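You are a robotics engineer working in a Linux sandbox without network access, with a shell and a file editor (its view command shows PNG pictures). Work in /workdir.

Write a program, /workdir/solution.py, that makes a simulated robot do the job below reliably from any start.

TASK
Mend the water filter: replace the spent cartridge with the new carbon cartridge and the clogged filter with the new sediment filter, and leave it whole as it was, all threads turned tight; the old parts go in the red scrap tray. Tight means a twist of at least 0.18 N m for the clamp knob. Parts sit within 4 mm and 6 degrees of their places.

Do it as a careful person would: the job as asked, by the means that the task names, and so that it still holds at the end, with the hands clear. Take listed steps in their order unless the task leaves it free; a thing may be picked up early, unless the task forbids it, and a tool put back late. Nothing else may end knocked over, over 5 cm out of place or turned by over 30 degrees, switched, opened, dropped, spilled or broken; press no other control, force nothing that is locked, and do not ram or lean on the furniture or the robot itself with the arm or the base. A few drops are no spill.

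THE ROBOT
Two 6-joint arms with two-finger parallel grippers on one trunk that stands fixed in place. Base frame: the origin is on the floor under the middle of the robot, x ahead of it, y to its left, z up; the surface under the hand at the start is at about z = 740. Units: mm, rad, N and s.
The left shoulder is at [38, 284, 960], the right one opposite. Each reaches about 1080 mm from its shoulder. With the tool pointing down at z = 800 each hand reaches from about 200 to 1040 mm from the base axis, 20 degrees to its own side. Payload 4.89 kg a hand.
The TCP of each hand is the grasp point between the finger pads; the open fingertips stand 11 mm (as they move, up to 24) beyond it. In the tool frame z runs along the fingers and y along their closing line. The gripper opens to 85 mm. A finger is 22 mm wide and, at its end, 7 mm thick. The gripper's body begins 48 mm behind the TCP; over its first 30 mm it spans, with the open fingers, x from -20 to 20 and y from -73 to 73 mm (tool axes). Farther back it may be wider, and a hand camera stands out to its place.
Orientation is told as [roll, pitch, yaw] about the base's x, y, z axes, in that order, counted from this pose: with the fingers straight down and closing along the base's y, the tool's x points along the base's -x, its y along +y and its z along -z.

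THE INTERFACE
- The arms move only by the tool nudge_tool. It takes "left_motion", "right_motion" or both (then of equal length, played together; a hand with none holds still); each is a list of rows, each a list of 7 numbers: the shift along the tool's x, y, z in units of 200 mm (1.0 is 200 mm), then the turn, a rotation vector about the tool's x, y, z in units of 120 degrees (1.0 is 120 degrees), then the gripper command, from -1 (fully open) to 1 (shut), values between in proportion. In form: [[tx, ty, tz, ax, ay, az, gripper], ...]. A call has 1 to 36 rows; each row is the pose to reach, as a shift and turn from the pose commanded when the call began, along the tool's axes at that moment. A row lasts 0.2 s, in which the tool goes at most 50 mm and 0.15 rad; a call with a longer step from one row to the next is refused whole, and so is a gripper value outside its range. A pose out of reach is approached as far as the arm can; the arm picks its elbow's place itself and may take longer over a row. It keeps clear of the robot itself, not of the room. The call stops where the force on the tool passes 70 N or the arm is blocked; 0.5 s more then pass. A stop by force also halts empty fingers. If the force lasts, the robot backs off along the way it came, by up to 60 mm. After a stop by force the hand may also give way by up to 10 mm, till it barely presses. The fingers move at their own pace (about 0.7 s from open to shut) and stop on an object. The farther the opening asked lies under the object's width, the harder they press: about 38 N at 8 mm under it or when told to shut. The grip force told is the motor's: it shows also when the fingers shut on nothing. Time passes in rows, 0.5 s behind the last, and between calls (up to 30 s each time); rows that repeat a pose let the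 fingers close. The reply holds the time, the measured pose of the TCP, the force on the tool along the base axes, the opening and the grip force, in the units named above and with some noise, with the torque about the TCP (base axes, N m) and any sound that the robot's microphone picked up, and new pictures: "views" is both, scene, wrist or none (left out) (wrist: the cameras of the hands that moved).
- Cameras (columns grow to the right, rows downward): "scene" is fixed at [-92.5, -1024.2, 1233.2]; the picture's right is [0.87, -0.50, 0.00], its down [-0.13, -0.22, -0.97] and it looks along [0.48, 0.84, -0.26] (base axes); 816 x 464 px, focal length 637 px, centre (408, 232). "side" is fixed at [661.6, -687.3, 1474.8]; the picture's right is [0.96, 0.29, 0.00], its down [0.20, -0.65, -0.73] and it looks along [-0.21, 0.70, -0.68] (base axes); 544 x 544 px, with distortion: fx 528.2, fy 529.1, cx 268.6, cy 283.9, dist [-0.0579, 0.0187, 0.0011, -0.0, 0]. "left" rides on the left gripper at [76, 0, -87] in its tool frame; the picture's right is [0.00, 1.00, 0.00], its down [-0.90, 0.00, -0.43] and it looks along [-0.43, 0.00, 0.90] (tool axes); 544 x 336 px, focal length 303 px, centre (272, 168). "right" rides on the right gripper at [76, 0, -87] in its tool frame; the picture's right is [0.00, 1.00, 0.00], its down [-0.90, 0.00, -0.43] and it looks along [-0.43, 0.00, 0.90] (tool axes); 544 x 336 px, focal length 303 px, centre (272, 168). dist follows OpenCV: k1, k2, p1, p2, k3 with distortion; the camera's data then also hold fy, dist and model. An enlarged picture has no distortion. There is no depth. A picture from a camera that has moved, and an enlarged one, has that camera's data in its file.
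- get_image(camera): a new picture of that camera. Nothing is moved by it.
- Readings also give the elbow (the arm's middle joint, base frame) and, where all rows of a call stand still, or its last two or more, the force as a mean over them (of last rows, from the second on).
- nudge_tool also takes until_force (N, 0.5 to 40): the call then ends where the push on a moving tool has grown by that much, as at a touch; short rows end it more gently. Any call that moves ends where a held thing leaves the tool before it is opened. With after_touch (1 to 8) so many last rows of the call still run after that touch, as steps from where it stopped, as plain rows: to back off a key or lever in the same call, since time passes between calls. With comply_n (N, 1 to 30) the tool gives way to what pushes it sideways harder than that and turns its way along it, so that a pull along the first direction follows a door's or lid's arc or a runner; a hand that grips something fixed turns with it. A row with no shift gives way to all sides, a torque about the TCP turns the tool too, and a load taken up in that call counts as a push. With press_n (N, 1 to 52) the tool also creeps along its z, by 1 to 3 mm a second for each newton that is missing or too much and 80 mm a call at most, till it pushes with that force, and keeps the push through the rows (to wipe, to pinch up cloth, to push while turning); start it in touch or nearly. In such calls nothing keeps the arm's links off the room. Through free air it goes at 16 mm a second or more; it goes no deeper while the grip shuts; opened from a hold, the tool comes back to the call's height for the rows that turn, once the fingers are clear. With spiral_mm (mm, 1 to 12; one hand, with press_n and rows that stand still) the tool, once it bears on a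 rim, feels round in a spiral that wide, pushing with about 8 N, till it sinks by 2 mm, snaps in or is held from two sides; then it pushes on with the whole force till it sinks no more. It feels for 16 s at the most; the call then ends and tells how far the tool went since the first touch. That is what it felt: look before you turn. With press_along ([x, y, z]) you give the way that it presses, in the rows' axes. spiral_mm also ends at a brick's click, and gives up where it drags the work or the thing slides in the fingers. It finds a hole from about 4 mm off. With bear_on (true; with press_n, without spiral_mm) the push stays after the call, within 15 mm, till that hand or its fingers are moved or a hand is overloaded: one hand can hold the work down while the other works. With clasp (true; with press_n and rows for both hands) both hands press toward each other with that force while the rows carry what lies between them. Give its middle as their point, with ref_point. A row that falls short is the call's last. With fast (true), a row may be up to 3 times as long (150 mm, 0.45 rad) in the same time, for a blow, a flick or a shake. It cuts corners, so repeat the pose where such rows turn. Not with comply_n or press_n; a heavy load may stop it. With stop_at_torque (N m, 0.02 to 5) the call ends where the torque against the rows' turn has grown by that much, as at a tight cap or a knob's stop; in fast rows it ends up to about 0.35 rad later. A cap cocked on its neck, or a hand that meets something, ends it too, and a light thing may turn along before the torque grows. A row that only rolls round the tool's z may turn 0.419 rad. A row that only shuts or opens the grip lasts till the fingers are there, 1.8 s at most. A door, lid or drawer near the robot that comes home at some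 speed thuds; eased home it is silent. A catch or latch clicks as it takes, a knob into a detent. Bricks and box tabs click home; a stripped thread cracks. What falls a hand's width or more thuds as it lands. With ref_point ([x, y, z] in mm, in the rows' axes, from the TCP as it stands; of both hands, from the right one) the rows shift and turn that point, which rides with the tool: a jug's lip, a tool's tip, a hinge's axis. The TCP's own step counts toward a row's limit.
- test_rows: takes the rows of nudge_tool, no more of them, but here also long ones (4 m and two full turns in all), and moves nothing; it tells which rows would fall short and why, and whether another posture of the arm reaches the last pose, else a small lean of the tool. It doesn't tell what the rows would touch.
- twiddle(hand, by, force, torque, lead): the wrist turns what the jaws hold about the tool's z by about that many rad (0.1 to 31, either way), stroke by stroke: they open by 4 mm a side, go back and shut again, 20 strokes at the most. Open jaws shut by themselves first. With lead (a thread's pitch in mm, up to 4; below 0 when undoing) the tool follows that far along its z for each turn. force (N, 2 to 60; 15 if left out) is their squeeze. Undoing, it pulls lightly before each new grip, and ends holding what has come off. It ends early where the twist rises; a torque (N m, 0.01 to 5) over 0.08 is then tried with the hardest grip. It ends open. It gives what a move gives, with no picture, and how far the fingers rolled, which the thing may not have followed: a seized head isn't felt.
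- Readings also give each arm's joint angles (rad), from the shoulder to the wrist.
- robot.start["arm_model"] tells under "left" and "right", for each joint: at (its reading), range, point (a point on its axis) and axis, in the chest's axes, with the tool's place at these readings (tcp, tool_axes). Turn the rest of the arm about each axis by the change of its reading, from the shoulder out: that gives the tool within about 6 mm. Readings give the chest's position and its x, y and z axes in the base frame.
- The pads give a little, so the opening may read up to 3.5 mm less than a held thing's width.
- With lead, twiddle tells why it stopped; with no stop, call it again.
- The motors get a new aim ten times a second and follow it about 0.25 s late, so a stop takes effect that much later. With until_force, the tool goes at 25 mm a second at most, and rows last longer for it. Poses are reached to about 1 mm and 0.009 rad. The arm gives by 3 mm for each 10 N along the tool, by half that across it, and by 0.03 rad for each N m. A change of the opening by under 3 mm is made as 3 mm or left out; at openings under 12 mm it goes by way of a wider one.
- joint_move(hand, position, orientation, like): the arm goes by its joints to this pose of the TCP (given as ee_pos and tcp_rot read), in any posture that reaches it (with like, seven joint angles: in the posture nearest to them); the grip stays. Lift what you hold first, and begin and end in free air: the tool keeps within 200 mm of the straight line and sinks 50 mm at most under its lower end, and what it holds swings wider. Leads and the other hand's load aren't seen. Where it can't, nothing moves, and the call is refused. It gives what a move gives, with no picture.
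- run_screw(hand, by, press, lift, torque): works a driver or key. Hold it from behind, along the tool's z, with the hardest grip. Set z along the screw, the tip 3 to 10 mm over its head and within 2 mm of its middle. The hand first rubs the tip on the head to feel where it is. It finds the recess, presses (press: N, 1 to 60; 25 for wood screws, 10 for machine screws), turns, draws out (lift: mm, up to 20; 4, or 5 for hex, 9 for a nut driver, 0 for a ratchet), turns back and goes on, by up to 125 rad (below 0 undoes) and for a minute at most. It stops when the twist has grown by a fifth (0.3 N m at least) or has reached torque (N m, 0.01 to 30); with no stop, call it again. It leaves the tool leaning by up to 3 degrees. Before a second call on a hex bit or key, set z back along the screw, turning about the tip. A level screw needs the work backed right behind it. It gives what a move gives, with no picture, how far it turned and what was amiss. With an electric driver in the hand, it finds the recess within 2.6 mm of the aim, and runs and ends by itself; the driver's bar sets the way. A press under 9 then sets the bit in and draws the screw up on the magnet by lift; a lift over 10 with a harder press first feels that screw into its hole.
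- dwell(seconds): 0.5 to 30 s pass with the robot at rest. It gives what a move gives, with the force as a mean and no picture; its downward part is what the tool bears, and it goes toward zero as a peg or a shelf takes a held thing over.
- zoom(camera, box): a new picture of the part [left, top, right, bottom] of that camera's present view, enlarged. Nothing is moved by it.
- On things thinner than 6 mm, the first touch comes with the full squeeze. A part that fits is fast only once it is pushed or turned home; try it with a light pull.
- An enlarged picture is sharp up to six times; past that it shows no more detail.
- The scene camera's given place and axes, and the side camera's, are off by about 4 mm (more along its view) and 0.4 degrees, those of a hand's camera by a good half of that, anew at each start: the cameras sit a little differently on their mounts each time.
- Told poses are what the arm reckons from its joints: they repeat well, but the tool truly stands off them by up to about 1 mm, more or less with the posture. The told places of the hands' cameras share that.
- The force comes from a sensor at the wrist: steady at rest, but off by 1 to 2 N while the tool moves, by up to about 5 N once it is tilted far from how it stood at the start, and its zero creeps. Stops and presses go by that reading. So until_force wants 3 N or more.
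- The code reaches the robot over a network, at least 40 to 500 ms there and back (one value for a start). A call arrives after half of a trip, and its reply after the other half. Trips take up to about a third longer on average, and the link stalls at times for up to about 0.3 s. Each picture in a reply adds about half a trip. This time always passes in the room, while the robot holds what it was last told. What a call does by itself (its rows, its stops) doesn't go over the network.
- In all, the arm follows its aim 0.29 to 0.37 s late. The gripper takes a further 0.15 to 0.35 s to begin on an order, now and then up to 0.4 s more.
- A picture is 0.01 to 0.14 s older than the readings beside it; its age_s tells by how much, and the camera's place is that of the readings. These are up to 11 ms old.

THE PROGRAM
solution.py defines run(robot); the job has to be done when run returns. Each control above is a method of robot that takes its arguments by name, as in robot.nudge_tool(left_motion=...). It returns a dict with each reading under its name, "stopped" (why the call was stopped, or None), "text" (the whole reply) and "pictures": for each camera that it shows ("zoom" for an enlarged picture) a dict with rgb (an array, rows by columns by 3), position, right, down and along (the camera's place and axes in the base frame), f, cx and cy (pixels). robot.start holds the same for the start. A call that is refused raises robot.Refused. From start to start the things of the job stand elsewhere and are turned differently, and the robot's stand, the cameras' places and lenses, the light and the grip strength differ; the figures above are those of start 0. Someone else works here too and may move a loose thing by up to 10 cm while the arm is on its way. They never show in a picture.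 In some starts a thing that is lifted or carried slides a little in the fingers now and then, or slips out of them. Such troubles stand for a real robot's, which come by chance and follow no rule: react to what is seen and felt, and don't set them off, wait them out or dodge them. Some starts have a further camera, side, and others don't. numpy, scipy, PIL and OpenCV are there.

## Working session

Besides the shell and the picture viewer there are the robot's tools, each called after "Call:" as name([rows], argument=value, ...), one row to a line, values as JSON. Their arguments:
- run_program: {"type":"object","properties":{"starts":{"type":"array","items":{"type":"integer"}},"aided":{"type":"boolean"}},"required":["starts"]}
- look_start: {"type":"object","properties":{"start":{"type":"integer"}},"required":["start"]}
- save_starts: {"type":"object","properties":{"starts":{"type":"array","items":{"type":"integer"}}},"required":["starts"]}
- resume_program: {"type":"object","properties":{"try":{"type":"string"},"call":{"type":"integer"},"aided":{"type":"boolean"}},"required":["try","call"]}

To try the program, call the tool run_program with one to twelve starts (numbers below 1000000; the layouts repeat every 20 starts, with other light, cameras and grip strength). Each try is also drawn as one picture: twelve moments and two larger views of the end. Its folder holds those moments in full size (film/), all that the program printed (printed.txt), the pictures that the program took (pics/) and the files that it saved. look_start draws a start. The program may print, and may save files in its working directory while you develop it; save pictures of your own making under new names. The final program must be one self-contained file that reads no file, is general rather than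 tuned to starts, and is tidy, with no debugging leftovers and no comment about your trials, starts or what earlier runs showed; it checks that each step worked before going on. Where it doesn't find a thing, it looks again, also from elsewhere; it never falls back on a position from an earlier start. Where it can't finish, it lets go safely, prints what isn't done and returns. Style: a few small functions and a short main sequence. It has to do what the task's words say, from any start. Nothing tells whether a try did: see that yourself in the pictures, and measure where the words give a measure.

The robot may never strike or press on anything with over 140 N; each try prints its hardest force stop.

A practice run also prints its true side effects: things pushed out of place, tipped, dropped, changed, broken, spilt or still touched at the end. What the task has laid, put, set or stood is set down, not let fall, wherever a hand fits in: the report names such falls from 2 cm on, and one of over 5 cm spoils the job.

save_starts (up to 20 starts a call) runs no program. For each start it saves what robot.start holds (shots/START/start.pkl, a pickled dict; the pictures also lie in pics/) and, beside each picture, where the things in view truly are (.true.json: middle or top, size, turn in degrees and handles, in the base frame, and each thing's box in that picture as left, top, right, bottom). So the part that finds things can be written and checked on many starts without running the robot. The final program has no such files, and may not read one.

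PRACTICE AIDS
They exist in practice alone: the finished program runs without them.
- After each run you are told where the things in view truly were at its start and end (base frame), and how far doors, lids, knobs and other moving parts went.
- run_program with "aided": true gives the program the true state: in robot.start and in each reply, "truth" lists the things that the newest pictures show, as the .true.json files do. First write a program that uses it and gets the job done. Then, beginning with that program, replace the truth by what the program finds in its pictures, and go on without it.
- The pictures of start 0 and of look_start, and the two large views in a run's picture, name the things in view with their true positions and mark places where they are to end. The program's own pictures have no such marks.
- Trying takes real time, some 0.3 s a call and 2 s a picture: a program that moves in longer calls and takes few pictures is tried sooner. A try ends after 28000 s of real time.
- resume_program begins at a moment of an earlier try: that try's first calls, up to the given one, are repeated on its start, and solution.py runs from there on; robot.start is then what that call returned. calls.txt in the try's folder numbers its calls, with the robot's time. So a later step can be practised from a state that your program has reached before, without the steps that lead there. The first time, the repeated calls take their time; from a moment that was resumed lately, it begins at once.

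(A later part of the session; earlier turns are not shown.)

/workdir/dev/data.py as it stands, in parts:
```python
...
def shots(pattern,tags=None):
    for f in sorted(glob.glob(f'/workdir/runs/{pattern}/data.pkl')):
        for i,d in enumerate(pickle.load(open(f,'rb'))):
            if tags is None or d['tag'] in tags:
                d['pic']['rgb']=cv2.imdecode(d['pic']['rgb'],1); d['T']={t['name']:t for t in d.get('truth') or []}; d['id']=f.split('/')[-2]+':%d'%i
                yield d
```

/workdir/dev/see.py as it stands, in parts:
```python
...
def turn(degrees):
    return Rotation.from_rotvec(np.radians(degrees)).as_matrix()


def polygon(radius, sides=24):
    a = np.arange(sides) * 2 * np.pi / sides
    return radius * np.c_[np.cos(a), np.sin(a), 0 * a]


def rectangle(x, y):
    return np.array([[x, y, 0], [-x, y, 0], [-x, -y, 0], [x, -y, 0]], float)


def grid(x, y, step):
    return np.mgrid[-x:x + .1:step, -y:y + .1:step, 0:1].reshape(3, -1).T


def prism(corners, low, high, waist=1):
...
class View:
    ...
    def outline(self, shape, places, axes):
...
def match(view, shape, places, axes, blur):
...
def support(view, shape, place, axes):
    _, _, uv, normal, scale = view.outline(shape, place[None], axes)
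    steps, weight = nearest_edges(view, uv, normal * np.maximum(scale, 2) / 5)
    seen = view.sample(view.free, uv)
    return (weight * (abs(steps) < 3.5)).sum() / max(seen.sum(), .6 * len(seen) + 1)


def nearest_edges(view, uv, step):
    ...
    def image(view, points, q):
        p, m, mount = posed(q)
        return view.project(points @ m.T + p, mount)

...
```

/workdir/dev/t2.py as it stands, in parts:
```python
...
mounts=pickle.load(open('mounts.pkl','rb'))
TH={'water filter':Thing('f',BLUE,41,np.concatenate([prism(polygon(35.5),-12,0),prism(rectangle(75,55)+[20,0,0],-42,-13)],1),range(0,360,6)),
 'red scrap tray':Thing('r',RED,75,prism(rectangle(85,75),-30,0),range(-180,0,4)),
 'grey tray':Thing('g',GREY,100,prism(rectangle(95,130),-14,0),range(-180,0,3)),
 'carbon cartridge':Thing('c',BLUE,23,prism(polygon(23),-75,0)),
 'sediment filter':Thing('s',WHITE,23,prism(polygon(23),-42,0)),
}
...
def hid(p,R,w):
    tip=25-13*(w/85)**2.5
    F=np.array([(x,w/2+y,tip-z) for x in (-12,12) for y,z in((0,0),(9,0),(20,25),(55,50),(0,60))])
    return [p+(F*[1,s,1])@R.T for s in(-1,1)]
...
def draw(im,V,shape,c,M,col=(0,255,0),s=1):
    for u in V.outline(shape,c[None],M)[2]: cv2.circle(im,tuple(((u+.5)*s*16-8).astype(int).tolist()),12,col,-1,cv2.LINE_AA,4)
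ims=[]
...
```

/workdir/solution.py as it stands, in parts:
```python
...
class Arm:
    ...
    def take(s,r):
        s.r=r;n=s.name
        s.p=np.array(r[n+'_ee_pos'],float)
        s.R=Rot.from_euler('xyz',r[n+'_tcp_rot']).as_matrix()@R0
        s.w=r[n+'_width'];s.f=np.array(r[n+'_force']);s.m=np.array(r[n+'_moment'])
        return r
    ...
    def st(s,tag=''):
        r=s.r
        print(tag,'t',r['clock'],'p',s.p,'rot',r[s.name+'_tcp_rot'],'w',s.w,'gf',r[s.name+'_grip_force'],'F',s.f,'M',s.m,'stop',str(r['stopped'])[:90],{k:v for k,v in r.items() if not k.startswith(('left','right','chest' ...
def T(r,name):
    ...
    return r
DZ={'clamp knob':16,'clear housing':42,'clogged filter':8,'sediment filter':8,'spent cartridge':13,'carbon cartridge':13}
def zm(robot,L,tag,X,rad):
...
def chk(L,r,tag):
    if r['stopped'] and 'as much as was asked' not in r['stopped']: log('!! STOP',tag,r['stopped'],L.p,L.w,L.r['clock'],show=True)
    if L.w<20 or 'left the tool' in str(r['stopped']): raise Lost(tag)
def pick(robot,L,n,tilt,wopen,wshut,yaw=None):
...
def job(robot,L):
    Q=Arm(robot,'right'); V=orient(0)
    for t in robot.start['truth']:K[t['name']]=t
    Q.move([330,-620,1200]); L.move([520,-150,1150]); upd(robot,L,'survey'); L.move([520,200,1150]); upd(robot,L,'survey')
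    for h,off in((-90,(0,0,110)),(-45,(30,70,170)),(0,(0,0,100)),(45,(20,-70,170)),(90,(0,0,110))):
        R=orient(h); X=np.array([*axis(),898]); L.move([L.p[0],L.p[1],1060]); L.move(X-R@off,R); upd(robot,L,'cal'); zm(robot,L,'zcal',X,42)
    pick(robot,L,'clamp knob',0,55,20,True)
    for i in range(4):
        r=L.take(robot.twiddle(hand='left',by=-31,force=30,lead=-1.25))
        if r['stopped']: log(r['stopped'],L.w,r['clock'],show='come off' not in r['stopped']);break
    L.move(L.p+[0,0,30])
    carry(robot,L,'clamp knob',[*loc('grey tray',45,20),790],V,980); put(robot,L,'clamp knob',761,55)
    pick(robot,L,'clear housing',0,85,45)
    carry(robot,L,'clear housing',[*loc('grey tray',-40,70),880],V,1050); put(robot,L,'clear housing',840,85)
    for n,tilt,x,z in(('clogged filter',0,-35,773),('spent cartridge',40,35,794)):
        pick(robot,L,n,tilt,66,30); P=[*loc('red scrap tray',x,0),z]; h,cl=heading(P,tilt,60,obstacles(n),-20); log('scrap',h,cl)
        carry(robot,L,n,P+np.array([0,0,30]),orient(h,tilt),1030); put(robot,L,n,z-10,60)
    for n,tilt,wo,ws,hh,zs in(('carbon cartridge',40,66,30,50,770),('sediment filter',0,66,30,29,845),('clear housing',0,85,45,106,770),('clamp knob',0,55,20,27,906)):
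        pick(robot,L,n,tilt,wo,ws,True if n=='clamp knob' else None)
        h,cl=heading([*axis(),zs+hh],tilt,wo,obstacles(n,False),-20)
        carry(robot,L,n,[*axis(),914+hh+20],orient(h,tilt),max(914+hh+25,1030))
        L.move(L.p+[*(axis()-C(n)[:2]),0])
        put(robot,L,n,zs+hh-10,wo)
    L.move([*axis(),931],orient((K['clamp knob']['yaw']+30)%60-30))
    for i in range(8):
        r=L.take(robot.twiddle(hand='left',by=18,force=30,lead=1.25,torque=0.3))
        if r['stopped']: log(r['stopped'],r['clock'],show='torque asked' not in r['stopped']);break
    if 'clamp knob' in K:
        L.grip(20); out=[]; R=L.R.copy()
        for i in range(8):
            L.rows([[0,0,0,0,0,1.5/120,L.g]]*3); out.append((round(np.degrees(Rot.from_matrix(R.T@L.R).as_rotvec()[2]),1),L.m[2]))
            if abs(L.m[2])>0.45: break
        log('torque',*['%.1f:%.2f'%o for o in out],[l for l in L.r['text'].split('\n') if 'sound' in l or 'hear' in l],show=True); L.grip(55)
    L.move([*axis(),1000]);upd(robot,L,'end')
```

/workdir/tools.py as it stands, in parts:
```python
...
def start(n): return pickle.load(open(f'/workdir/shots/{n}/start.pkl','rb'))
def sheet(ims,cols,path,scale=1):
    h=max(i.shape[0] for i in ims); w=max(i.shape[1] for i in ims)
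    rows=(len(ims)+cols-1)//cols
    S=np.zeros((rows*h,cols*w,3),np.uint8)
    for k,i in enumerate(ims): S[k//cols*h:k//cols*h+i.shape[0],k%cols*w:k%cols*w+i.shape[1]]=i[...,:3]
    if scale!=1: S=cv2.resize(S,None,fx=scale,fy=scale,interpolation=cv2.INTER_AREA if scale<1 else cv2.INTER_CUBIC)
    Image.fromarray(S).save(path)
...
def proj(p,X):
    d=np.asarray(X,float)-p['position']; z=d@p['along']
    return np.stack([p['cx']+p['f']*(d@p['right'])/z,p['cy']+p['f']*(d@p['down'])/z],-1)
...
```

```bash
cd /workdir/dev && cat > t7.py <<'E'
exec(open('t3.py').read().split("if __name__=='__main__':\n  res=default")[0])
from scipy.optimize import minimize
R=defaultdict(list)
for d in shots('011_*'): R[d['id'].split(':')[0]].append(d)
S=[]
for run,D in R.items():
    m,c=mounts[run]; F=D[2]['T']['water filter']
    for d in D:
        f=d['T'].get('water filter')
        if f and d['tag'] in('cal','pre clamp knob','pre clogged filter','pre clear housing','lift','across','lower','released') and d['p'][2]>950 and d['R'][2,2]<-.99 and np.linalg.norm(d['p'][:2]-c[:2])<100 and f['centre']==F['centre'] and f['yaw']==F['yaw']:
            S.append((View(d['pic'],m,hid(d['p'],d['R'],d['w'])),c-[0,0,116],turn(UP*F['yaw']),d))
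print(len(S))
def resid(V,shape,c,M):
    _,P,uv,n,sc=V.outline(shape,c[None],M); st,w=nearest_edges(V,uv,n*sc*3/12); return P,st*3/12,w
def opt(name,f,x0):
    def cost(x):
        sh=f(*x); return -np.mean([(lambda P,g,w:(w*np.exp(-(g/.7)**2)).mean())(*resid(V,sh,c,M)) for V,c,M,_ in S[::3]])
    r=minimize(cost,x0,method='Nelder-Mead',options=dict(xatol=.05,fatol=1e-3,initial_simplex=np.r_[[x0],x0+np.eye(len(x0))*1.])); print(name,r.x.round(2),round(r.fun,2)); return r.x
if __name__=='__main__':
  opt('ring',lambda r,lo,hi:prism(polygon(r),lo,hi),[35.5,-12,0])
  opt('inner',lambda r,z:prism(polygon(r),z-.01,z),[30.5,0])
  opt('base',lambda x,y,o,lo,hi:prism(rectangle(x,y)+[o,0,0],lo,hi),[75,55,20,-42,-14])
  for V,c,M,d in S[2::23]:
    im=cv2.resize(d['pic']['rgb'],None,fx=2,fy=2,interpolation=cv2.INTER_CUBIC); draw(im,V,TH['water filter'].shape,c,M,s=2); ims.append(im[:460,250:850])
  sheet(ims[:6],3,'../v.png')
E
python3 t7.py
```

```text
155
ring [ 35.75 -10.1   -1.98] -0.49
inner [31.79 -0.27] -0.4
base [ 74.68  54.65  21.65 -42.17 -14.37] -0.45
```

View /workdir/v.png

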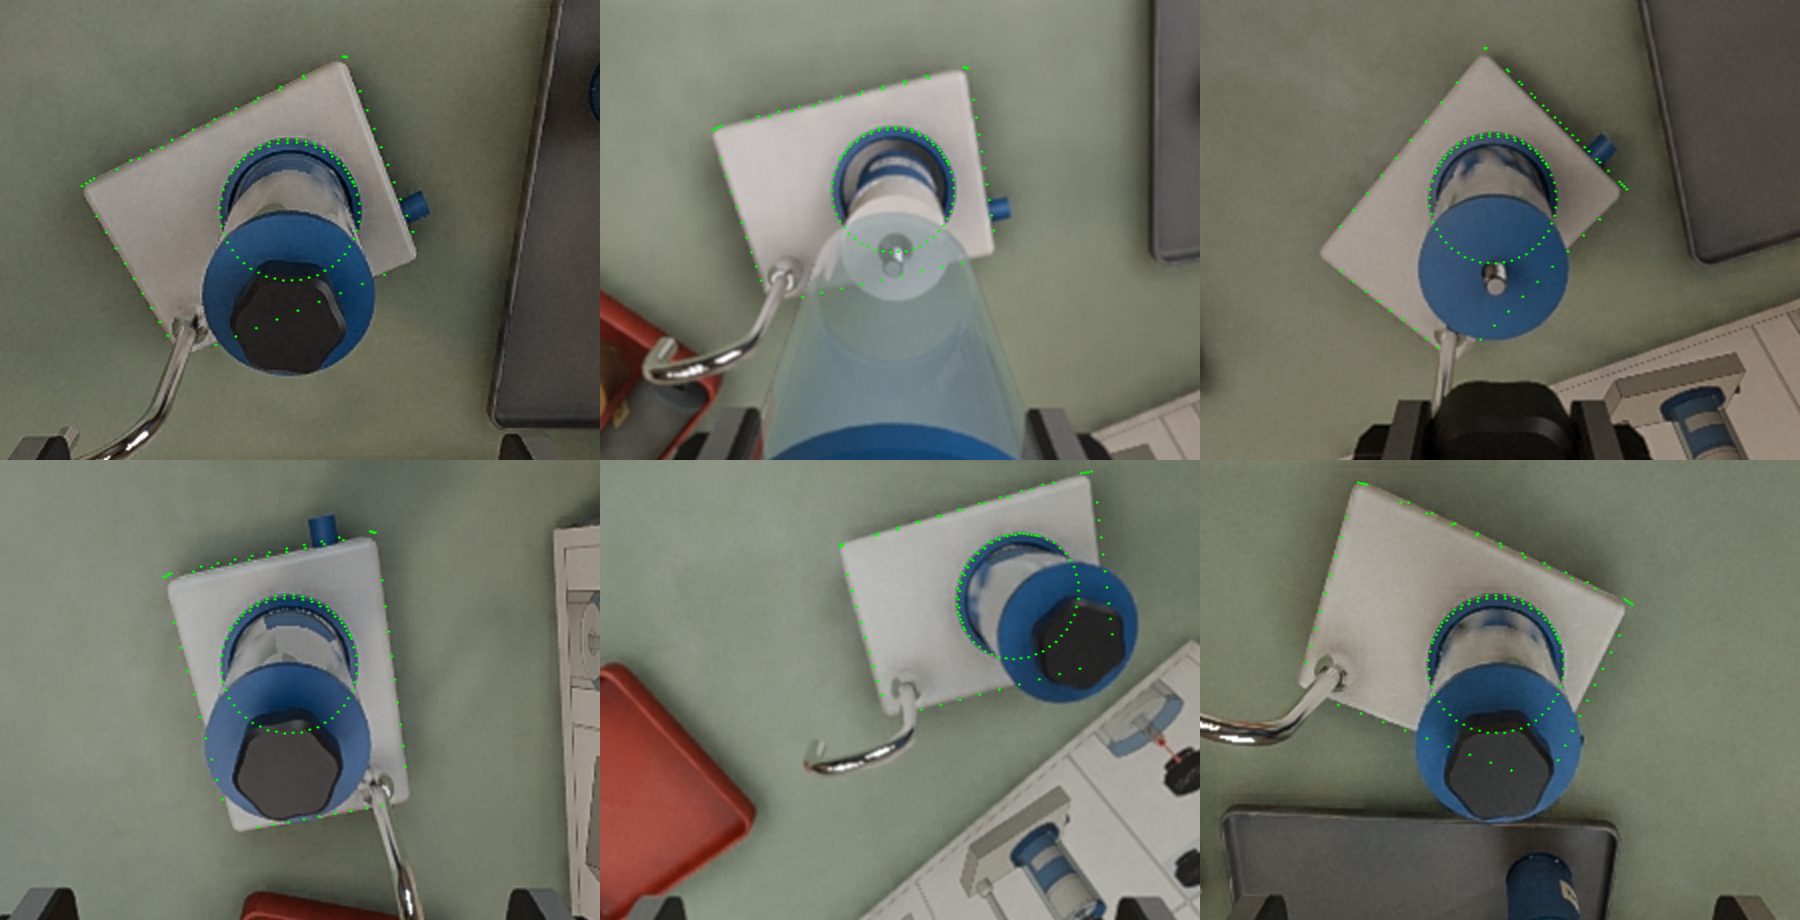

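```bash
cd /workdir/dev && cat > t8.py <<'E'
exec(open('t7.py').read().split("if __name__=='__main__':\n  opt")[0])
RING=prism(polygon(35.7),-11,-1.5); BASE=prism(rectangle(74.7,54.7)+[21.7,0,0],-42,-14.4)
def refine(V,sh,c,M,slack):
    P=c+grid(8,8,2); c=P[match(V,sh,P,M,1).argmax()]
    return fit([V],sh,c,M,slack,(3,2,1.5,1.5))[:2]
for name,sh in(('ring',RING),('base',BASE),('both',cat(RING,BASE)),('both2',cat(prism(polygon(35.6),-12,-1),BASE))):
    e=[];q=[]
    for V,c,M,d in S:
        c2,M2=refine(V,sh,c+np.random.uniform(-4,4,3)*[1,1,0],turn(UP*np.random.uniform(-2,2))@M,[5,5,0,0,0,3]); e.append(((c2-c)@d['R'])[:2]); q.append(support(V,sh,c2,M2))
    e=np.array(e); print(name,np.median(e,0).round(2),np.percentile(np.linalg.norm(e,axis=1),[50,90,97,100]).round(2),np.percentile(q,[0,5,50]).round(2))
E
python3 t8.py
```

```text
155
ring [ 0.18 -0.08] [0.42 0.82 1.15 6.26] [0.45 0.62 0.72]
base [0.15 0.05] [0.57 1.05 1.33 1.96] [0.48 0.57 0.73]
both [ 0.13 -0.01] [0.4  0.75 1.   1.38] [0.56 0.6  0.72]
both2 [ 0.17 -0.02] [0.39 0.73 1.07 1.47] [0.53 0.6  0.71]
```

```bash
cd /workdir/dev
cat > main.py <<'E'
"""Mends the water filter.

The left hand takes off the knob and the housing and parks them on the grey tray, the right hand
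puts the old parts in the red tray, and the left hand builds the filter up again. Things are found
by laying their outlines over the hand cameras' pictures. Units: mm, degrees, N.
"""
import cv2
import numpy as np
from scipy.spatial.transform import Rotation

UP = np.array([0., 0., 1.])
PITCH_AXIS = np.array([0., -1., 0.])
STRAIGHT = np.eye(3)
DOWNWARD = np.diag([-1., 1., -1.])
TABLE = 740
TRAY_FLOOR = TABLE + 4
BASE_TOP = TABLE + 30
ROD_TIP = TABLE + 174
CLEAR_HEIGHT = ROD_TIP + 36
THREAD_PITCH = 1.25
TIGHT = .26

# Tints weigh log red, green and blue: a thing has its tint where each row beats the surroundings by 1.
BLUE, RED, GREY = [(-2, 0, 2)], [(2, -2, 0)], [(11, -25, 11)]
ORANGE, WHITE, DARK = [(0, 4, -4), (8, 0, -8)], [(4, 0, 0), (0, 0, 4)], [(-3, 0, 0), (0, 0, -3)]


class Trouble(Exception):
    """A step did not work."""


# ---------------------------------------------------------------- geometry

def unit(v):
    return v / (np.linalg.norm(v, axis=-1, keepdims=True) + 1e-12)


def apart(a, b):
    """Distance as seen from above."""
    return np.linalg.norm((a - b)[..., :2], axis=-1)


def at_height(point, z):
    return np.array([point[0], point[1], z])


def turn(degrees):
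    return Rotation.from_rotvec(np.radians(degrees)).as_matrix()


def turns(step, span=360):
    return [turn(UP * yaw) for yaw in range(0, span, step)]


def circle(radius, sides=24):
    angles = np.arange(sides) * 2 * np.pi / sides
    return (radius * np.array([np.cos(angles), np.sin(angles), 0 * angles])).T


def rectangle(x, y):
    return np.array([[x, y, 0], [-x, y, 0], [-x, -y, 0], [x, -y, 0]], float)


def grid(x, y, step):
    return np.mgrid[-x:x + .1:step, -y:y + .1:step, 0:1].reshape(3, -1).T


def prism(corners, low, high, waist=1):
    """Points on a prism's edges, with each edge's direction and the normals of the two faces at it."""
    side = np.roll(corners, -1, 0) - corners
    along, up = unit(side), np.tile(UP, (len(side), 1))
    out = np.cross(along, UP)
    shares = np.linspace(.1, .9, 9) if len(side) == 4 else [0, .5]
    rims = [(corners + s * side + z * UP, along, out, way * up) for s in shares for z, way in ((low, -1), (high, 1))]
    walls = [(corners * waist + z * UP, up, out, np.roll(out, 1, 0)) for z in np.arange(low + 4, high - 3, 7)]
    return np.hstack(rims + walls)


class Thing:
    """A thing's looks and, once it has been seen, its pose. The place is the middle of its top."""

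    def __init__(self, name, tint, radius, height, shape, yaws=(STRAIGHT,), extra=()):
        self.name, self.tint, self.radius, self.height, self.shape, self.yaws = name, tint, radius, height, shape, yaws
        self.body = np.vstack([shape[0], *extra])
        self.place, self.axes = None, STRAIGHT

    def points(self):
        return self.body @ self.axes.T + self.place

    def bottom(self):
        return self.points()[:, 2].min()

    def poses(self):
        """The heights and the turns in which it may rest."""
        return [(TABLE + self.height, self.yaws)]


class Part(Thing):
    """A part that sits on the rod with its top at seat, and is gripped depth below that top."""

    def __init__(self, name, tint, width, height, seat, depth, tilt=0, shape=None, yaws=(STRAIGHT,)):
        tube = prism(circle(width / 2 + .1), -height, 0, .97)
        super().__init__(name, tint, width / 2, height, tube if shape is None else shape, yaws, [tube[0]])
        self.width, self.seat, self.depth, self.tilt = width, seat, depth, tilt

    def upright(self):
        return self.axes[2, 2] > np.cos(np.radians(20))

    def poses(self):
        return [(TRAY_FLOOR + self.height, self.yaws)]


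# ---------------------------------------------------------------- seeing

def contrast(a, b):
    return np.linalg.norm(a - b, axis=-1) / ((a + b).mean(-1) / 2 + 10)


class View:
    """A hand camera's picture, corrected for the camera's mount, with what hides the scene masked."""

    def __init__(self, picture, mount, hidden):
        self.f, self.centre = picture['f'], np.array([picture['cx'], picture['cy']]) - .5
        self.eye, self.axes = np.array(picture['position']), np.array([picture[k] for k in ('right', 'down', 'along')])
        self.eye, self.axes = self.mounted(mount)
        self.rgb = cv2.GaussianBlur(picture['rgb'].astype(np.float32) + 4, (0, 0), .8)
        self.free = np.pad(np.ones(np.array(self.rgb.shape[:2]) - 6, np.float32), 3)
        for points in hidden:
            cv2.fillConvexPoly(self.free, cv2.convexHull(self.project(points).astype(np.int32)), 0)

    def mounted(self, mount):
        return self.eye + mount[:3] @ self.axes, turn(mount[3:]) @ self.axes

    def project(self, points, mount=np.zeros(6)):
        eye, axes = self.mounted(mount)
        rays = (points - eye) @ axes.T
        return self.centre + self.f * rays[..., :2] / np.maximum(rays[..., 2:], 1)

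    def outline(self, shape, places, axes):
        """The edge points that show at each place: whose they are, the points, pixels, normals and px per mm."""
        points, along, one, other = shape @ axes.T
        front = [(self.eye - places) @ n.T > (points * n).sum(1) for n in (one, other)]
        owner, i = np.nonzero((front[0] != front[1]) | (front[0] & ((one * other).sum(1) < .1)))
        points = points[i] + places[owner]
        pixels = self.project(points)
        normals = unit(self.project(points + along[i]) - pixels)[:, ::-1] * [1, -1]
        return owner, shape[0, i], pixels, normals, self.f / np.maximum((points - self.eye) @ self.axes[2:].T, 1)


def sample(image, pixels):
    flat = np.vstack([pixels.reshape(-1, 2), [0, 0]]).astype(np.float32)[None]
    pieces = np.array_split(flat, flat.shape[1] // 30000 + 1, 1)
    values = [cv2.remap(image, p, None, cv2.INTER_LINEAR, borderMode=cv2.BORDER_REPLICATE)[0] for p in pieces]
    return np.concatenate(values)[:-1].reshape(pixels.shape[:-1] + image.shape[2:])


def edge_strength(view, shape, places, axes, blur):
    """For each place, how strong the picture's edges are within blur mm of the outline."""
    owner, _, pixels, normals, scale = view.outline(shape, places, axes)
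    step = normals * (blur * scale + 1)
    across, along = (contrast(sample(view.rgb, pixels + d), sample(view.rgb, pixels - d))
                     for d in (step, step[:, ::-1] * [1, -1]))
    edge, seen = np.maximum(across - along, 0), sample(view.free, pixels)
    found, free, whole = (np.bincount(owner, w, len(places)) for w in (seen * edge / (edge + .4), seen, None))
    return found / np.maximum(free, .6 * whole + 1)


def nearest_edges(view, pixels, step):
    """How many steps (-10 to 10) from each pixel the best edge lies, and how sure that is."""
    spots = pixels[:, None] + np.arange(-12, 13)[:, None] * step[:, None]
    line = sample(view.rgb, spots)
    slope = contrast(line[:, 2:], line[:, :-2]) * (sample(view.free, spots).min(1, keepdims=True) > .99)
    k = (slope[:, 1:-1] * np.exp(-(np.arange(-10, 11) / 12) ** 2)).argmax(1)
    a, b, c = (slope[np.arange(len(k)), k + i] for i in range(3))
    peak = (b >= a) & (b > c)
    sure = peak * np.minimum(np.maximum(b, contrast(line[:, 0], line[:, -1])) / .2, 1)
    return k - 10 + peak * (a - c) / (a - 2 * b + c - 1e-9) / 2, sure


def agreement(view, shape, place, axes):
    """The share of the outline that lies right on an edge of the picture."""
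    _, _, pixels, normals, scale = view.outline(shape, place[None], axes)
    steps, sure = nearest_edges(view, pixels, normals * np.maximum(scale, 2) / 5)
    return sure[abs(steps) < 3.5].sum() / max(sample(view.free, pixels).sum(), .6 * len(pixels) + 1)


def fit(views, shape, place, axes, slack, reaches=(3, 2, 1.5, 1.5)):
    """Draws the outline onto the edges. slack: the play in its shift, its turn and the camera's mount."""
    slack, change = np.pad(slack, (0, 12 - len(slack))), np.zeros(12)

    def posed(q):
        return place + (q * slack)[:3], turn((q * slack)[3:6]) @ axes, (q * slack)[6:]

    def drawn(view, points, q):
        shifted, turned, mount = posed(q)
        return view.project(points @ turned.T + shifted, mount)

    def gaps(view, reach):
        shifted, turned, _ = posed(change)
        _, points, _, normals, scale = view.outline(shape, shifted[None], turned)
        pixels = drawn(view, points, change)
        steps, sure = nearest_edges(view, pixels, normals * scale * reach / 12)
        slopes = [((drawn(view, points, change + d / 100) - pixels) * normals / scale).sum(1) * 100 for d in np.eye(12)]
        return [steps * reach / 12, sure, *slopes]

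    for reach in reaches:
        table, step = np.hstack([gaps(view, reach) for view in views]), np.zeros(12)
        gap, sure, slopes = table[0], table[1], table[2:]
        for width in (1, .5, .3, .2, .2):
            weighted = slopes * 4 * sure / (1 + ((gap - step @ slopes) / (reach * width)) ** 2) ** 2
            step = np.linalg.solve(weighted @ slopes.T + np.eye(12), weighted @ gap - change)
        change = change + step
    return posed(change)


def refine(view, thing, places, axes, rise=0):
    """The best fit near the best of the places, as (agreement, place, axes)."""
    place = places[edge_strength(view, thing.shape, places, axes, 1).argmax()]
    place, axes, _ = fit([view], thing.shape, place, axes, [5, 5, rise, 0, 0, 5 * (len(thing.yaws) > 1)])
    return agreement(view, thing.shape, place, axes), place, axes


def search(view, thing, places, yaws):
    """The best pose by tint and outline among all places and turns, as (agreement, place, axes)."""
    places = places[sample(view.free, view.project(places)) > 0]
    if not len(places):
        return 0, None, None
    tint = np.log(view.rgb) @ np.float32(thing.tint).T
    inner, outer = (view.project(places[:, None] + circle(thing.radius * k, 12)) for k in (.8, 1.8))
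    lead = sample(tint, inner) - np.median(sample(tint, outer), 1, keepdims=True)
    share = (np.clip(lead, 0, 1).min(2) * sample(view.free, inner)).mean(1)
    best = np.argsort(-share)[:600]
    places, tinted = places[best], np.minimum(2 * share[best], 1)
    scores = np.array([edge_strength(view, thing.shape, places, axes, 2) for axes in yaws]) * tinted
    i, j = np.unravel_index(scores.argmax(), scores.shape)
    score, place, axes = refine(view, thing, places[j] + grid(2, 2, 2), yaws[i])
    return score * tinted[j], place, axes


# ---------------------------------------------------------------- the arms

def finger_corners(width):
    """Corners of the two fingers in the tool's frame."""
    tip = 25 - 13 * (width / 85) ** 2.5
    finger = np.array([(x, width / 2 + y, tip - z) for x in (-12, 12) for y, z in ((0, 0), (9, 0), (20, 25), (55, 50), (0, 60))])
    return finger, finger * [1, -1, 1]


def hand_balls(width):
    """Balls (x, y, z, radius) in the tool's frame that cover the fingers, the hand and its camera."""
    y = width / 2
    finger = np.array([(0, y + 4, 12, 12), (0, y + 5, -6, 12), (0, y + 16, -25, 19), (0, y / 2 + 32, -50, 23), (0, 32, -70, 22)])
    return np.vstack([finger, finger * [1, -1, 1, 1], (0, 0, -68, 20), (82, 0, -98, 28), (55, 0, -105, 18), (-48, 0, -103, 31),
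                      [(0, 0, z, 43) for z in (-110, -145, -195, -242, -270)]])


def wrist_balls(side, place, axes):
    """Balls that cover the wrist's joints and the forearm's end, and how much reach the arm has to spare."""
    shoulder = np.array([60, 420 * side, 960])
    last = place - 242 * axes[:, 2]
    bearing = np.arctan2(*(last - shoulder)[1::-1]) + side * np.arcsin(min(134 / apart(last, shoulder), 1))
    out = side * np.array([-np.sin(bearing), np.cos(bearing), 0])
    link = side * unit(np.cross(axes[:, 2], out))
    first = last - 100 * link + 127 * out
    centres = [last - k * link for k in (50, 100, 136)] + [first + k * out for k in (-67, 0, 30)]
    return np.c_[centres, np.full(6, 45)], 805 - np.linalg.norm(first - shoulder)


class Arm:
    def __init__(self, robot, name, side):
        self.robot, self.name, self.side = robot, name, side
        self.mount, self.opening, self.held, self.hold = np.zeros(6), 85, None, None
        self.read(robot.start)

    def read(self, reply):
        """Takes in the readings, carries the held part along and tells why the call stopped."""
        self.place = np.array(reply[self.name + '_ee_pos'], float)
        self.axes = Rotation.from_euler('xyz', reply[self.name + '_tcp_rot']).as_matrix() @ DOWNWARD
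        self.width, self.twist = reply[self.name + '_width'], reply[self.name + '_moment'][2]
        part, stopped = self.held, reply.get('stopped') or ''
        if part and ('left the tool' in stopped or self.width < part.width - 4):
            self.held = None
            raise Trouble(f'the {part.name} slipped out of the fingers')
        if part:
            part.place, part.axes = self.place + self.axes @ self.hold[0], self.axes @ self.hold[1]
        return stopped

    def carry(self, part):
        """Notes how the part lies in the hand; the jaws have centred it between them."""
        self.held, self.hold = part, ((part.place - self.place) @ self.axes * [1, 0, 1], self.axes.T @ part.axes)

    def nudge(self, shift=np.zeros(3), spin=np.zeros(3), rows=1, **options):
        grip = 1 - 2 * self.opening / 85
        motion = [[*(shift * k / 200).tolist(), *(spin * k / 120).tolist(), grip] for k in np.arange(1, rows + 1) / rows]
        return self.read(self.robot.nudge_tool(**{self.name + '_motion': motion}, views='none', **options))

    def set_opening(self, opening):
        self.opening = min(float(opening), 85)
        self.nudge()

    def twiddle(self, **options):
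        return self.read(self.robot.twiddle(hand=self.name, force=30, **options))

    def move(self, place, axes, **options):
        shift = (place - self.place) @ self.axes
        spin = np.degrees(Rotation.from_matrix(self.axes.T @ axes).as_rotvec())
        return self.nudge(shift, spin, int(max(np.linalg.norm(shift) / 40, np.linalg.norm(spin) / 8)) + 1, **options)

    def go(self, place, axes, within=3):
        """Moves through free air and checks the arrival."""
        for _ in range(4):
            if np.linalg.norm(place - self.place) < within and abs(axes - self.axes).max() < within / 150:
                return
            if self.move(place, axes):
                break
        if np.linalg.norm(place - self.place) > 3:
            raise Trouble(f'the {self.name} arm did not get to its place')

    def feel(self, place, axes, force=5):
        """Moves slowly and straight up or down until something is touched; tells the way that is left."""
        for z in np.linspace(self.place[2], place[2], int(abs(place[2] - self.place[2]) / 45) + 2)[1:]:
            if self.move(at_height(place, z), axes, until_force=force):
                break
        return abs(self.place[2] - place[2])

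    def travel(self, place, axes):
        """Goes up, across above everything, and down to the place."""
        hanging = np.linalg.norm(self.held.points() - self.place, axis=1).max() if self.held else 40
        height = max(place[2], CLEAR_HEIGHT + hanging)
        if apart(place, self.place) > 12 or abs(axes - self.axes).max() > .15:
            self.go(at_height(self.place, max(self.place[2], height - 10)), self.axes, 12)
            self.go(at_height(place, height), axes)
        self.go(place, axes)

    def look(self, past_load=False):
        hidden = [corners @ self.axes.T + self.place for corners in finger_corners(self.width)]
        if past_load and self.held:
            hidden.append(self.held.points())
        return View(self.robot.get_image(camera=self.name)['pictures'][self.name], self.mount, hidden)

    def look_down_on(self, point, height):
        self.travel(at_height(point, height) + [50 if self.held else -15, 0, 0], DOWNWARD)
        return self.look(past_load=True)

    def park(self):
        self.travel(np.array([380, 400 * self.side, 1150]), DOWNWARD)

    def room(self, place, axes, opening, obstacles):
        """The smallest gap around hand and wrist when they come straight down to this pose."""
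        balls = hand_balls(opening)
        balls[:, :3] = balls[:, :3] @ axes.T + place
        balls = np.vstack([balls, wrist_balls(self.side, place, axes)[0]])
        gaps = obstacles - balls[:, None, :3]
        gaps[..., 2] = np.minimum(gaps[..., 2], 0)
        spare = wrist_balls(self.side, at_height(place, CLEAR_HEIGHT + 70), axes)[1]
        return min((np.linalg.norm(gaps, axis=2) - balls[:, 3:]).min(), spare)

    def choose(self, poses, opening, obstacles):
        """The pose with the most room, among those that point down and ahead."""
        def merit(pose):
            heading = np.degrees(np.arctan2(-pose[1][0, 1], pose[1][1, 1]))
            return min(self.room(*pose, opening, obstacles), 22) - .1 * abs(heading + 15 * self.side)
        return max((pose for pose in poses if pose[1][1, 1] > -.1), key=merit)


# ---------------------------------------------------------------- the job

class Job:
    def __init__(self, robot):
        self.left, self.right = Arm(robot, 'left', 1), Arm(robot, 'right', -1)
        base = np.hstack([prism(circle(35.7), -11, -1.5), prism(rectangle(74.7, 54.7) + [21.7, 0, 0], -42, -14.4)])
        spout = grid(32, 6, 4) + [101, 34, 115]
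        rod = circle(4, 4) + UP * (ROD_TIP - TABLE - 42)
        self.filter = Thing('water filter', BLUE, 41, 42, base, turns(6), [spout, rod])
        self.grey = Thing('grey tray', GREY, 100, 14, prism(rectangle(95, 130), -14, 0), turns(3, 180))
        self.red = Thing('red tray', RED, 75, 30, prism(rectangle(85, 75), -30, 0), turns(4, 180))
        self.spent = Part('spent cartridge', DARK, 46, 75, BASE_TOP + 75, 24, tilt=40)
        self.carbon = Part('carbon cartridge', BLUE, 46, 75, BASE_TOP + 75, 24, tilt=40)
        self.clogged = Part('clogged filter', ORANGE, 46, 42, BASE_TOP + 117, 12)
        self.sediment = Part('sediment filter', WHITE, 46, 42, BASE_TOP + 117, 12)
        self.housing = Part('housing', BLUE, 58, 128, BASE_TOP + 128, 20, shape=prism(circle(29.05), -6, 0))
        lobes = circle(17 - .85 * np.cos(np.arange(36) * np.pi / 3), 36)
        self.knob = Part('clamp knob', DARK, 31, 23, BASE_TOP + 151, 8, shape=prism(lobes, -15.2, -2.2), yaws=turns(6, 60))
        self.parts = [self.knob, self.housing, self.clogged, self.spent, self.carbon, self.sediment]

    def seat(self, part):
        return at_height(self.filter.place, part.seat)

    def on_rod(self, part):
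        return apart(part.place, self.filter.place) < 6

    def obstacles(self, part, place):
        things = [t for t in (self.filter, self.grey, self.red, *self.parts) if t is not part and t.place is not None]
        points = np.vstack([t.points() for t in things])
        return points[apart(points, place) > 40]

    # Finding things

    def confirm(self, view, thing, rise=0):
        """Measures the thing where it is thought to be; tells whether it is there."""
        score, place, axes = refine(view, thing, thing.place + grid(8, 8, 2), thing.axes, rise)
        if score > .5:
            thing.place, thing.axes = place, axes
        return score > .5

    def best_pose(self, view, thing, area):
        guesses = [search(view, thing, area + UP * height, yaws) for height, yaws in thing.poses()]
        if thing in self.parts:
            guesses.append(refine(view, thing, self.seat(thing) + np.arange(-2, 26)[:, None] * UP, thing.axes, 3))
        return max(guesses, key=lambda guess: guess[0])

    def find(self, arm, thing):
        """Looks where the thing was last, then over the table; what it sees is checked from close by."""
        lookouts = [np.array([x, y * arm.side, 0]) for x in (520, 680, 400) for y in (180, 20, 340)]
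        if thing.place is not None:
            lookouts.insert(0, thing.place)
        for lookout in lookouts:
            view = arm.look_down_on(lookout, TABLE + 380)
            score, place, _ = self.best_pose(view, thing, grid(320, 560, 4) + [600, 0, 0])
            if score > .3:
                view = arm.look_down_on(place, TABLE + (250 if thing in self.parts and not arm.held else 330))
                score, place, axes = self.best_pose(view, thing, at_height(place, 0) + grid(48, 48, 3))
                if score > .45:
                    thing.place, thing.axes = place, axes
                    return
        raise Trouble(f'the {thing.name} was not found')

    def check(self, arm, thing):
        """Measures the filter or a tray anew, and looks for it if it has gone."""
        view = arm.look_down_on(thing.place, TABLE + 330)
        if not self.confirm(view, thing):
            self.find(arm, thing)
        return view

    def calibrate(self, arm):
        """Finds how the camera sits on the hand from views of the housing's lid from all around."""
        self.find(arm, self.filter)
        lid, views = self.seat(self.housing), []
        arm.mount = np.zeros(6)
        for yaw, offset in ((-90, (0, 0, 110)), (-45, (30, 60, 150)), (0, (0, 0, 100)), (45, (20, -60, 150)), (90, (0, 0, 110))):
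            axes = turn(UP * yaw * arm.side) @ DOWNWARD
            arm.move(lid - axes @ offset * [1, 1, 1], axes)
            views.append(arm.look())
        slack = [5, 5, 0, 0, 0, 0, 2, 2, 2, .3, .3, .3]
        lid, _, arm.mount = fit(views, self.housing.shape, lid, STRAIGHT, slack, (8, 6, 4, 2.5, 1.5, 1.5))
        for part in (self.knob, self.housing, self.clogged, self.spent):
            part.place = at_height(lid, part.seat)
        self.filter.place = at_height(lid, self.filter.place[2])
        if not self.confirm(arm.look(), self.housing):
            raise Trouble(f'the {arm.name} camera could not be calibrated')

    # Handling parts

    def grasp_pose(self, arm, part):
        point = part.place - part.axes[:, 2] * part.depth
        poses = []
        for yaw in turns(60 if part is self.knob else 6):
            axes = part.axes @ yaw @ turn(PITCH_AXIS * part.tilt) @ DOWNWARD
            back = max(part.bottom() + 27 - point[2], 0)
            poses.append((point - axes[:, 2] * back, axes))
        return arm.choose(poses, part.width + 22, self.obstacles(part, point))

    def take(self, arm, part):
        """Measures the part from just above it and once more between the fingers, then grips it."""
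        place, axes = self.grasp_pose(arm, part)
        arm.opening = min(part.width + 22, 85)
        arm.travel(place + 80 * UP, axes)
        if not self.confirm(arm.look(), part):
            raise Trouble(f'the {part.name} is not where it was')
        place, axes = self.grasp_pose(arm, part)
        arm.travel(place + 80 * UP, axes)
        if arm.feel(place, axes) > 3:
            raise Trouble(f'something is in the way of the fingers at the {part.name}')
        arm.go(place, axes, .5)
        score, seen, _ = refine(arm.look(), part, part.place[None], part.axes)
        if score < .3 or apart(seen, part.place) > 3:
            raise Trouble(f'the {part.name} is not between the fingers')
        arm.set_opening(part.width - 12)
        if abs(arm.width - part.width) > 4:
            raise Trouble(f'the grip on the {part.name} failed')

    def unscrew(self, arm):
        before = arm.place[2]
        for _ in range(5):
            if 'come off' in arm.twiddle(by=-31, lead=-THREAD_PITCH):
                self.knob.place = at_height(self.knob.place, ROD_TIP + 15)
                self.knob.axes = arm.axes @ DOWNWARD
                return
        raise Trouble('the clamp knob did not come off')

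    def lift(self, arm, part):
        self.take(arm, part)
        on_rod = self.on_rod(part)
        if on_rod and part is self.knob:
            self.unscrew(arm)
        arm.carry(part)
        if arm.feel(arm.place + UP * (ROD_TIP + 15 - part.bottom() if on_rod else 30), arm.axes, 12) > 5:
            raise Trouble(f'the {part.name} is stuck')

    def measure_slide(self, arm, part):
        """Sees how far the part has slid down in the fingers."""
        view, places = arm.look(), part.place + np.arange(-24, 5)[:, None] * UP
        place = places[edge_strength(view, part.shape, places, part.axes, .5).argmax()]
        part.place = fit([view], part.shape, place, part.axes, [0, 0, 3])[0]
        arm.carry(part)

    def put_pose(self, arm, part, top):
        """The hand's pose in which the held part stands with its top there."""
        level = Rotation.align_vectors([UP], [part.axes[:, 2]])[0].as_matrix() @ arm.axes
        poses = [(top - yaw @ level @ arm.hold[0], yaw @ level) for yaw in turns(6)]
        return arm.choose(poses, part.width + 14, self.obstacles(part, top))

    def release(self, arm, part):
        arm.held = None
        arm.set_opening(part.width + 14)
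        arm.feel(arm.place + 45 * UP, arm.axes)
        arm.go(arm.place + 35 * UP, arm.axes)

    def free_spot(self, part, tray):
        """The spot on the tray that is farthest from everything else."""
        spots = (grid(45, 75, 15) if tray is self.grey else grid(36, 0, 72)) @ tray.axes.T + tray.place
        others = np.vstack([t.points() for t in (self.filter, *self.parts) if t is not part and t.place is not None])
        return spots[apart(spots[:, None], others).min(1).argmax()]

    def set_down(self, arm, part, tray):
        self.check(arm, tray)
        top = at_height(self.free_spot(part, tray), TRAY_FLOOR + part.height)
        place, axes = self.put_pose(arm, part, top)
        arm.travel(place + 95 * UP, axes)
        self.measure_slide(arm, part)
        arm.feel(place - 6 * UP, axes)
        if part.bottom() > TRAY_FLOOR + 8:
            raise Trouble(f'something is in the way on the {tray.name}')
        part.place[2] = top[2]
        self.release(arm, part)

    def slip_on(self, arm, part):
        """Lowers the part over the rod; where it catches, it tries again a little to each side."""
        self.check(arm, self.filter)
        top = self.seat(part) + UP * (8 if part is self.knob else 0)
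        place, axes = self.put_pose(arm, part, top)
        arm.travel(place + UP * (CLEAR_HEIGHT - 10 - top[2] + part.height), axes)
        self.measure_slide(arm, part)
        place = top - axes @ arm.hold[0]
        arm.go(at_height(place, arm.place[2]), axes, .4)
        for offset in (0, *circle(1.5, 6), *circle(3, 9)):
            arm.feel(place + offset - 5 * UP, axes)
            if part.place[2] - top[2] > 2.5:
                self.measure_slide(arm, part)
            if part.place[2] - top[2] < 2.5:
                return
            arm.feel(arm.place + 4 * UP, axes)
        raise Trouble(f'the {part.name} does not go on the rod')

    def tighten(self, arm):
        """Turns the knob down, then proves the twist with a short turn."""
        arm.held = None
        for _ in range(4):
            if 'torque asked' in arm.twiddle(by=18, lead=THREAD_PITCH, torque=TIGHT):
                break
        arm.set_opening(self.knob.width - 12)
        loose = arm.twist
        for _ in range(5):
            arm.nudge(spin=UP)
            if abs(arm.twist - loose) > TIGHT:
                self.knob.place, self.knob.axes = self.seat(self.knob), arm.axes @ DOWNWARD
                return
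        raise Trouble('the clamp knob is not tight')

    def placed(self, part, goal):
        if goal is self.filter:
            return np.linalg.norm(part.place - self.seat(part)) < 3.5
        inside = abs((part.points() - goal.place) @ goal.axes)[:, :2] < goal.body[:, :2].max(0)
        return inside.all() and part.bottom() < TRAY_FLOOR + 15

    def bring(self, arm, part, goal):
        """Brings the part to a tray or onto the rod and sees that it is there, starting over after trouble."""
        trouble = None
        for _ in range(6):
            try:
                if arm.held:
                    self.set_down(arm, part, self.grey if arm is self.left else self.red)
                if trouble:
                    self.find(arm, part)
                    if part is not self.knob and self.placed(part, goal):
                        return
                self.lift(arm, part)
                if goal is self.filter:
                    self.slip_on(arm, part)
                    if part is self.knob:
                        self.tighten(arm)
                    self.release(arm, part)
                else:
                    self.set_down(arm, part, goal)
                if self.confirm(arm.look(), part, 3) and self.placed(part, goal):
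                    return
                raise Trouble(f'the {part.name} is not in its place')
            except Trouble as error:
                trouble = error
                self.back_off(arm, part)
        raise trouble

    def back_off(self, arm, part):
        if not arm.held:
            arm.set_opening(part.width + 22)
        arm.feel(at_height(arm.place, max(arm.place[2], CLEAR_HEIGHT)), arm.axes, 12)

    def survey(self):
        self.left.park()
        self.calibrate(self.right)
        self.find(self.right, self.red)
        self.right.park()
        self.calibrate(self.left)
        for thing in (self.grey, self.carbon, self.sediment):
            self.find(self.left, thing)
        self.find(self.left, self.knob)


def run(robot):
    job = Job(robot)
    left, right = job.left, job.right
    try:
        job.survey()
        job.bring(left, job.knob, job.grey)
        job.bring(left, job.housing, job.grey)
        left.park()
        job.bring(right, job.clogged, job.red)
        job.bring(right, job.spent, job.red)
        right.park()
        for part in (job.carbon, job.sediment, job.housing, job.knob):
            job.bring(left, part, job.filter)
        left.park()
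        print('done')
    except Trouble as trouble:
        print('not done:', trouble)
E
cat > tail.py <<'E'


# ======================= practice logging =======================
import pickle, time, traceback
LOG, DATA, STATE = [], [], dict(clock=0, truth={})
def log(*a, show=False):
    s = '%6.1f ' % STATE['clock'] + ' '.join(str(np.round(x, 2).tolist()) if isinstance(x, (np.ndarray, float, np.floating)) else str(x) for x in a)
    LOG.append(s)
    if show: print(s)
def wrap(owner, name, after):
    f = getattr(owner, name) if owner else globals()[name]
    def g(*a, **k):
        r = f(*a, **k); after(r, *a, **k); return r
    setattr(owner, name, g) if owner else globals().__setitem__(name, g)
NAMES = {'housing': 'clear housing', 'red tray': 'red scrap tray'}
def err(thing, place):
    t = STATE['truth'].get(NAMES.get(thing.name, thing.name))
    if not t or place is None: return ''
    c = np.array(t['centre'], float)
    if thing.name == 'water filter': c = at_height(c + turn(UP * t['yaw']) @ [-32.5, 0, 0], 782)
    elif t['tilt'] < 20: c[2] += thing.height / 2
    return 'err %s tilt %s' % ((place - c).round(1).tolist(), t['tilt'])
_read = Arm.read
def read(self, reply):
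    STATE['clock'] = reply['clock']
    s = reply.get('stopped')
    if s: log('   stop', self.name, s[:70], np.array(reply[self.name + '_ee_pos']), np.array(reply[self.name + '_force']), show=not any(k in s for k in ('as much as was asked', 'come off', 'torque asked')))
    self.force = np.array(reply[self.name + '_force'])
    return _read(self, reply)
Arm.read = read
class Spy:
    def __init__(s, robot): s.r = robot
    def __getattr__(s, k): return getattr(s.r, k)
    def get_image(s, **k):
        r = s.r.get_image(**k); STATE['truth'] = {t['name']: t for t in r.get('truth') or [] if 'centre' in t}
        q = dict(r['pictures'][k['camera']]); q['rgb'] = cv2.imencode('.png', q['rgb'])[1]
        arm = getattr(STATE['job'], k['camera'])
        DATA.append(dict(tag='', pic=q, truth=r.get('truth'), p=arm.place, R=arm.axes, w=arm.width, mount=arm.mount, cam=k['camera'], fits=[])); return r
def on_refine(r, view, thing, *a, **k):
    DATA[-1]['fits'].append((thing.name, *r)); log('  #%d' % (len(DATA) - 1), thing.name, 'q', float(r[0]), r[1], 'ax', r[2][:, 2], err(thing, r[1]))
wrap(None, 'refine', on_refine)
wrap(Job, '__init__', lambda r, j, robot: STATE.update(job=j))
wrap(Job, 'calibrate', lambda r, j, arm: log('mount', arm.name, arm.mount, err(j.filter, j.filter.place)))
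wrap(Job, 'find', lambda r, j, arm, t: log('found', t.name, t.place, t.axes[:, 2]))
wrap(Job, 'take', lambda r, j, arm, t, *a: log('took', t.name, arm.place, 'w', arm.width, 'F', arm.force))
wrap(Job, 'measure_slide', lambda r, j, arm, t: (DATA[-1]['fits'].append((t.name, 0, t.place, t.axes)), log('  #%d slide' % (len(DATA) - 1), t.name, 'top over tcp', t.place[2] - arm.place[2], 'z', t.place[2], err(t, t.place))))
wrap(Job, 'slip_on', lambda r, j, arm, t: log('on', t.name, t.place - j.seat(t), 'F', arm.force))
wrap(Job, 'tighten', lambda r, j, arm: log('tight', arm.twist, arm.place))
wrap(Job, 'bring', lambda r, j, arm, t, g: log('BROUGHT', t.name, t.place - j.seat(t) if g is j.filter else t.place))
def on_choose(r, arm, poses, opening, obstacles):
    log('  pose', r[0], 'heading', np.degrees(np.arctan2(-r[1][0, 1], r[1][1, 1])), 'room', float(arm.room(*r, opening, obstacles)))
wrap(Arm, 'choose', on_choose)
def trouble_init(self, text): Exception.__init__(self, text); log('TROUBLE', text, show=True)
Trouble.__init__ = trouble_init
_run = run
def run(robot):
    t = time.process_time()
    try: _run(Spy(robot))
    except Exception: log(traceback.format_exc()[-900:], show=True)
    finally:
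        log('cpu', time.process_time() - t, 'pics', len(DATA))
        open('log.txt', 'w').write('\n'.join(LOG)); pickle.dump(DATA, open('data.pkl', 'wb'))
E
cat > mk.sh <<'E'
cd /workdir
if [ "$1" = dev ]; then cat dev/main.py dev/tail.py $2 > solution.py; else cp dev/main.py solution.py; fi
python3 -c "import ast;ast.parse(open('solution.py').read())"
E
sh mk.sh dev; python3 -c "import scipy;print(scipy.__version__)"; cd ..; python3 - <<'E'
exec(open('solution.py').read())
from tools import start
class R: start=start(0)
j=Job(R); print([(p.name,p.shape.shape,p.body.shape) for p in j.parts]); print(Rotation.align_vectors([UP],[unit(np.array([.1,.2,1]))])[0].as_rotvec(),Rotation.align_vectors([UP],[UP])[0].as_rotvec())
print(turn(PITCH_AXIS*40)@DOWNWARD)
E
```

```text
1.16.1
[('clamp knob', (4, 180, 3), (348, 3)), ('housing', (4, 96, 3), (624, 3)), ('clogged filter', (4, 216, 3), (432, 3)), ('spent cartridge', (4, 336, 3), (672, 3)), ('carbon cartridge', (4, 336, 3), (672, 3)), ('sediment filter', (4, 216, 3), (432, 3))]
[ 0.19676323 -0.09838161  0.        ] [0. 0. 0.]
[[-0.76604444  0.          0.64278761]
 [ 0.          1.          0.        ]
 [-0.64278761  0.         -0.76604444]]
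```

```bash
cd /workdir/dev && python3 - <<'E'
s=open('main.py').read()
s=s.replace('''def refine(view, thing, places, axes, rise=0):
    """The best fit near the best of the places, as (agreement, place, axes)."""
    place = places[edge_strength(view, thing.shape, places, axes, 1).argmax()]
    place, axes, _ = fit([view], thing.shape, place, axes, [5, 5, rise, 0, 0, 5 * (len(thing.yaws) > 1)])
''','''def refine(view, thing, places, yaws, rise=0):
    """The fit that starts from the best of the places and turns, as (agreement, place, axes)."""
    scores = np.array([edge_strength(view, thing.shape, places, axes, 1) for axes in yaws])
    i, j = np.unravel_index(scores.argmax(), scores.shape)
    place, axes, _ = fit([view], thing.shape, places[j], yaws[i], [5, 5, rise, 0, 0, 5 * (len(thing.yaws) > 1)])
''')
s=s.replace("grid(2, 2, 2), yaws[i])","grid(2, 2, 2), yaws[i:i + 1])")
s=s.replace("thing.place + grid(8, 8, 2), thing.axes, rise)","thing.place + grid(8, 8, 2), [thing.axes], rise)")
s=s.replace("[:, None] * UP, thing.axes, 3))","[:, None] * UP, thing.yaws, 3))")
s=s.replace("part.place[None], part.axes)","part.place[None], [part.axes])")
s=s.replace("axes @ offset * [1, 1, 1]","axes @ offset").replace("        before = arm.place[2]\n","")
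open('main.py','w').write(s)
E
sh mk.sh dev
```

```text
(no output)
```

Call:
run_program(starts=[0], aided=true)

```text
start 0: the program ran to its end; ended at 63 s after 49 calls; force stops 0; side effects: none; picture: runs/012_start0/film.png
truly, at the start (base frame, mm): water filter middle [560.0, -8.0, 827.0], turned -76.0 degrees; carbon cartridge middle [549.0, 224.0, 781.0], turned -80.0 degrees; sediment filter middle [533.0, 313.0, 765.0], turned -80.0 degrees; clear housing middle [553.0, 24.0, 834.0], turned -76.0 degrees; clamp knob middle [553.0, 24.0, 909.0], turned -76.0 degrees; spent cartridge middle [553.0, 24.0, 807.0], turned -76.0 degrees; clogged filter middle [553.0, 24.0, 866.0], turned -76.0 degrees; filter scrap top [490.0, -242.0, 744.0], turned -68.0 degrees; red scrap tray middle [490.0, -242.0, 755.0], turned -68.0 degrees; grey tray middle [620.0, 283.0, 747.0], turned -80.0 degrees
truly, at the end (base frame, mm): water filter middle [560.0, -8.0, 827.0], turned -76.0 degrees; carbon cartridge middle [549.0, 224.0, 781.0], turned -80.0 degrees; sediment filter middle [533.0, 313.0, 765.0], turned -80.0 degrees; clear housing middle [553.0, 24.0, 834.0], turned -76.0 degrees; clamp knob middle [553.0, 24.0, 909.0], turned -76.0 degrees; spent cartridge middle [553.0, 24.0, 807.0], turned -76.0 degrees; clogged filter middle [553.0, 24.0, 866.0], turned -76.0 degrees; filter scrap top [490.0, -242.0, 744.0], turned -68.0 degrees; red scrap tray middle [490.0, -242.0, 755.0], turned -68.0 degrees
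  62.3 TROUBLE the red tray was not found
not done: the red tray was not found
```

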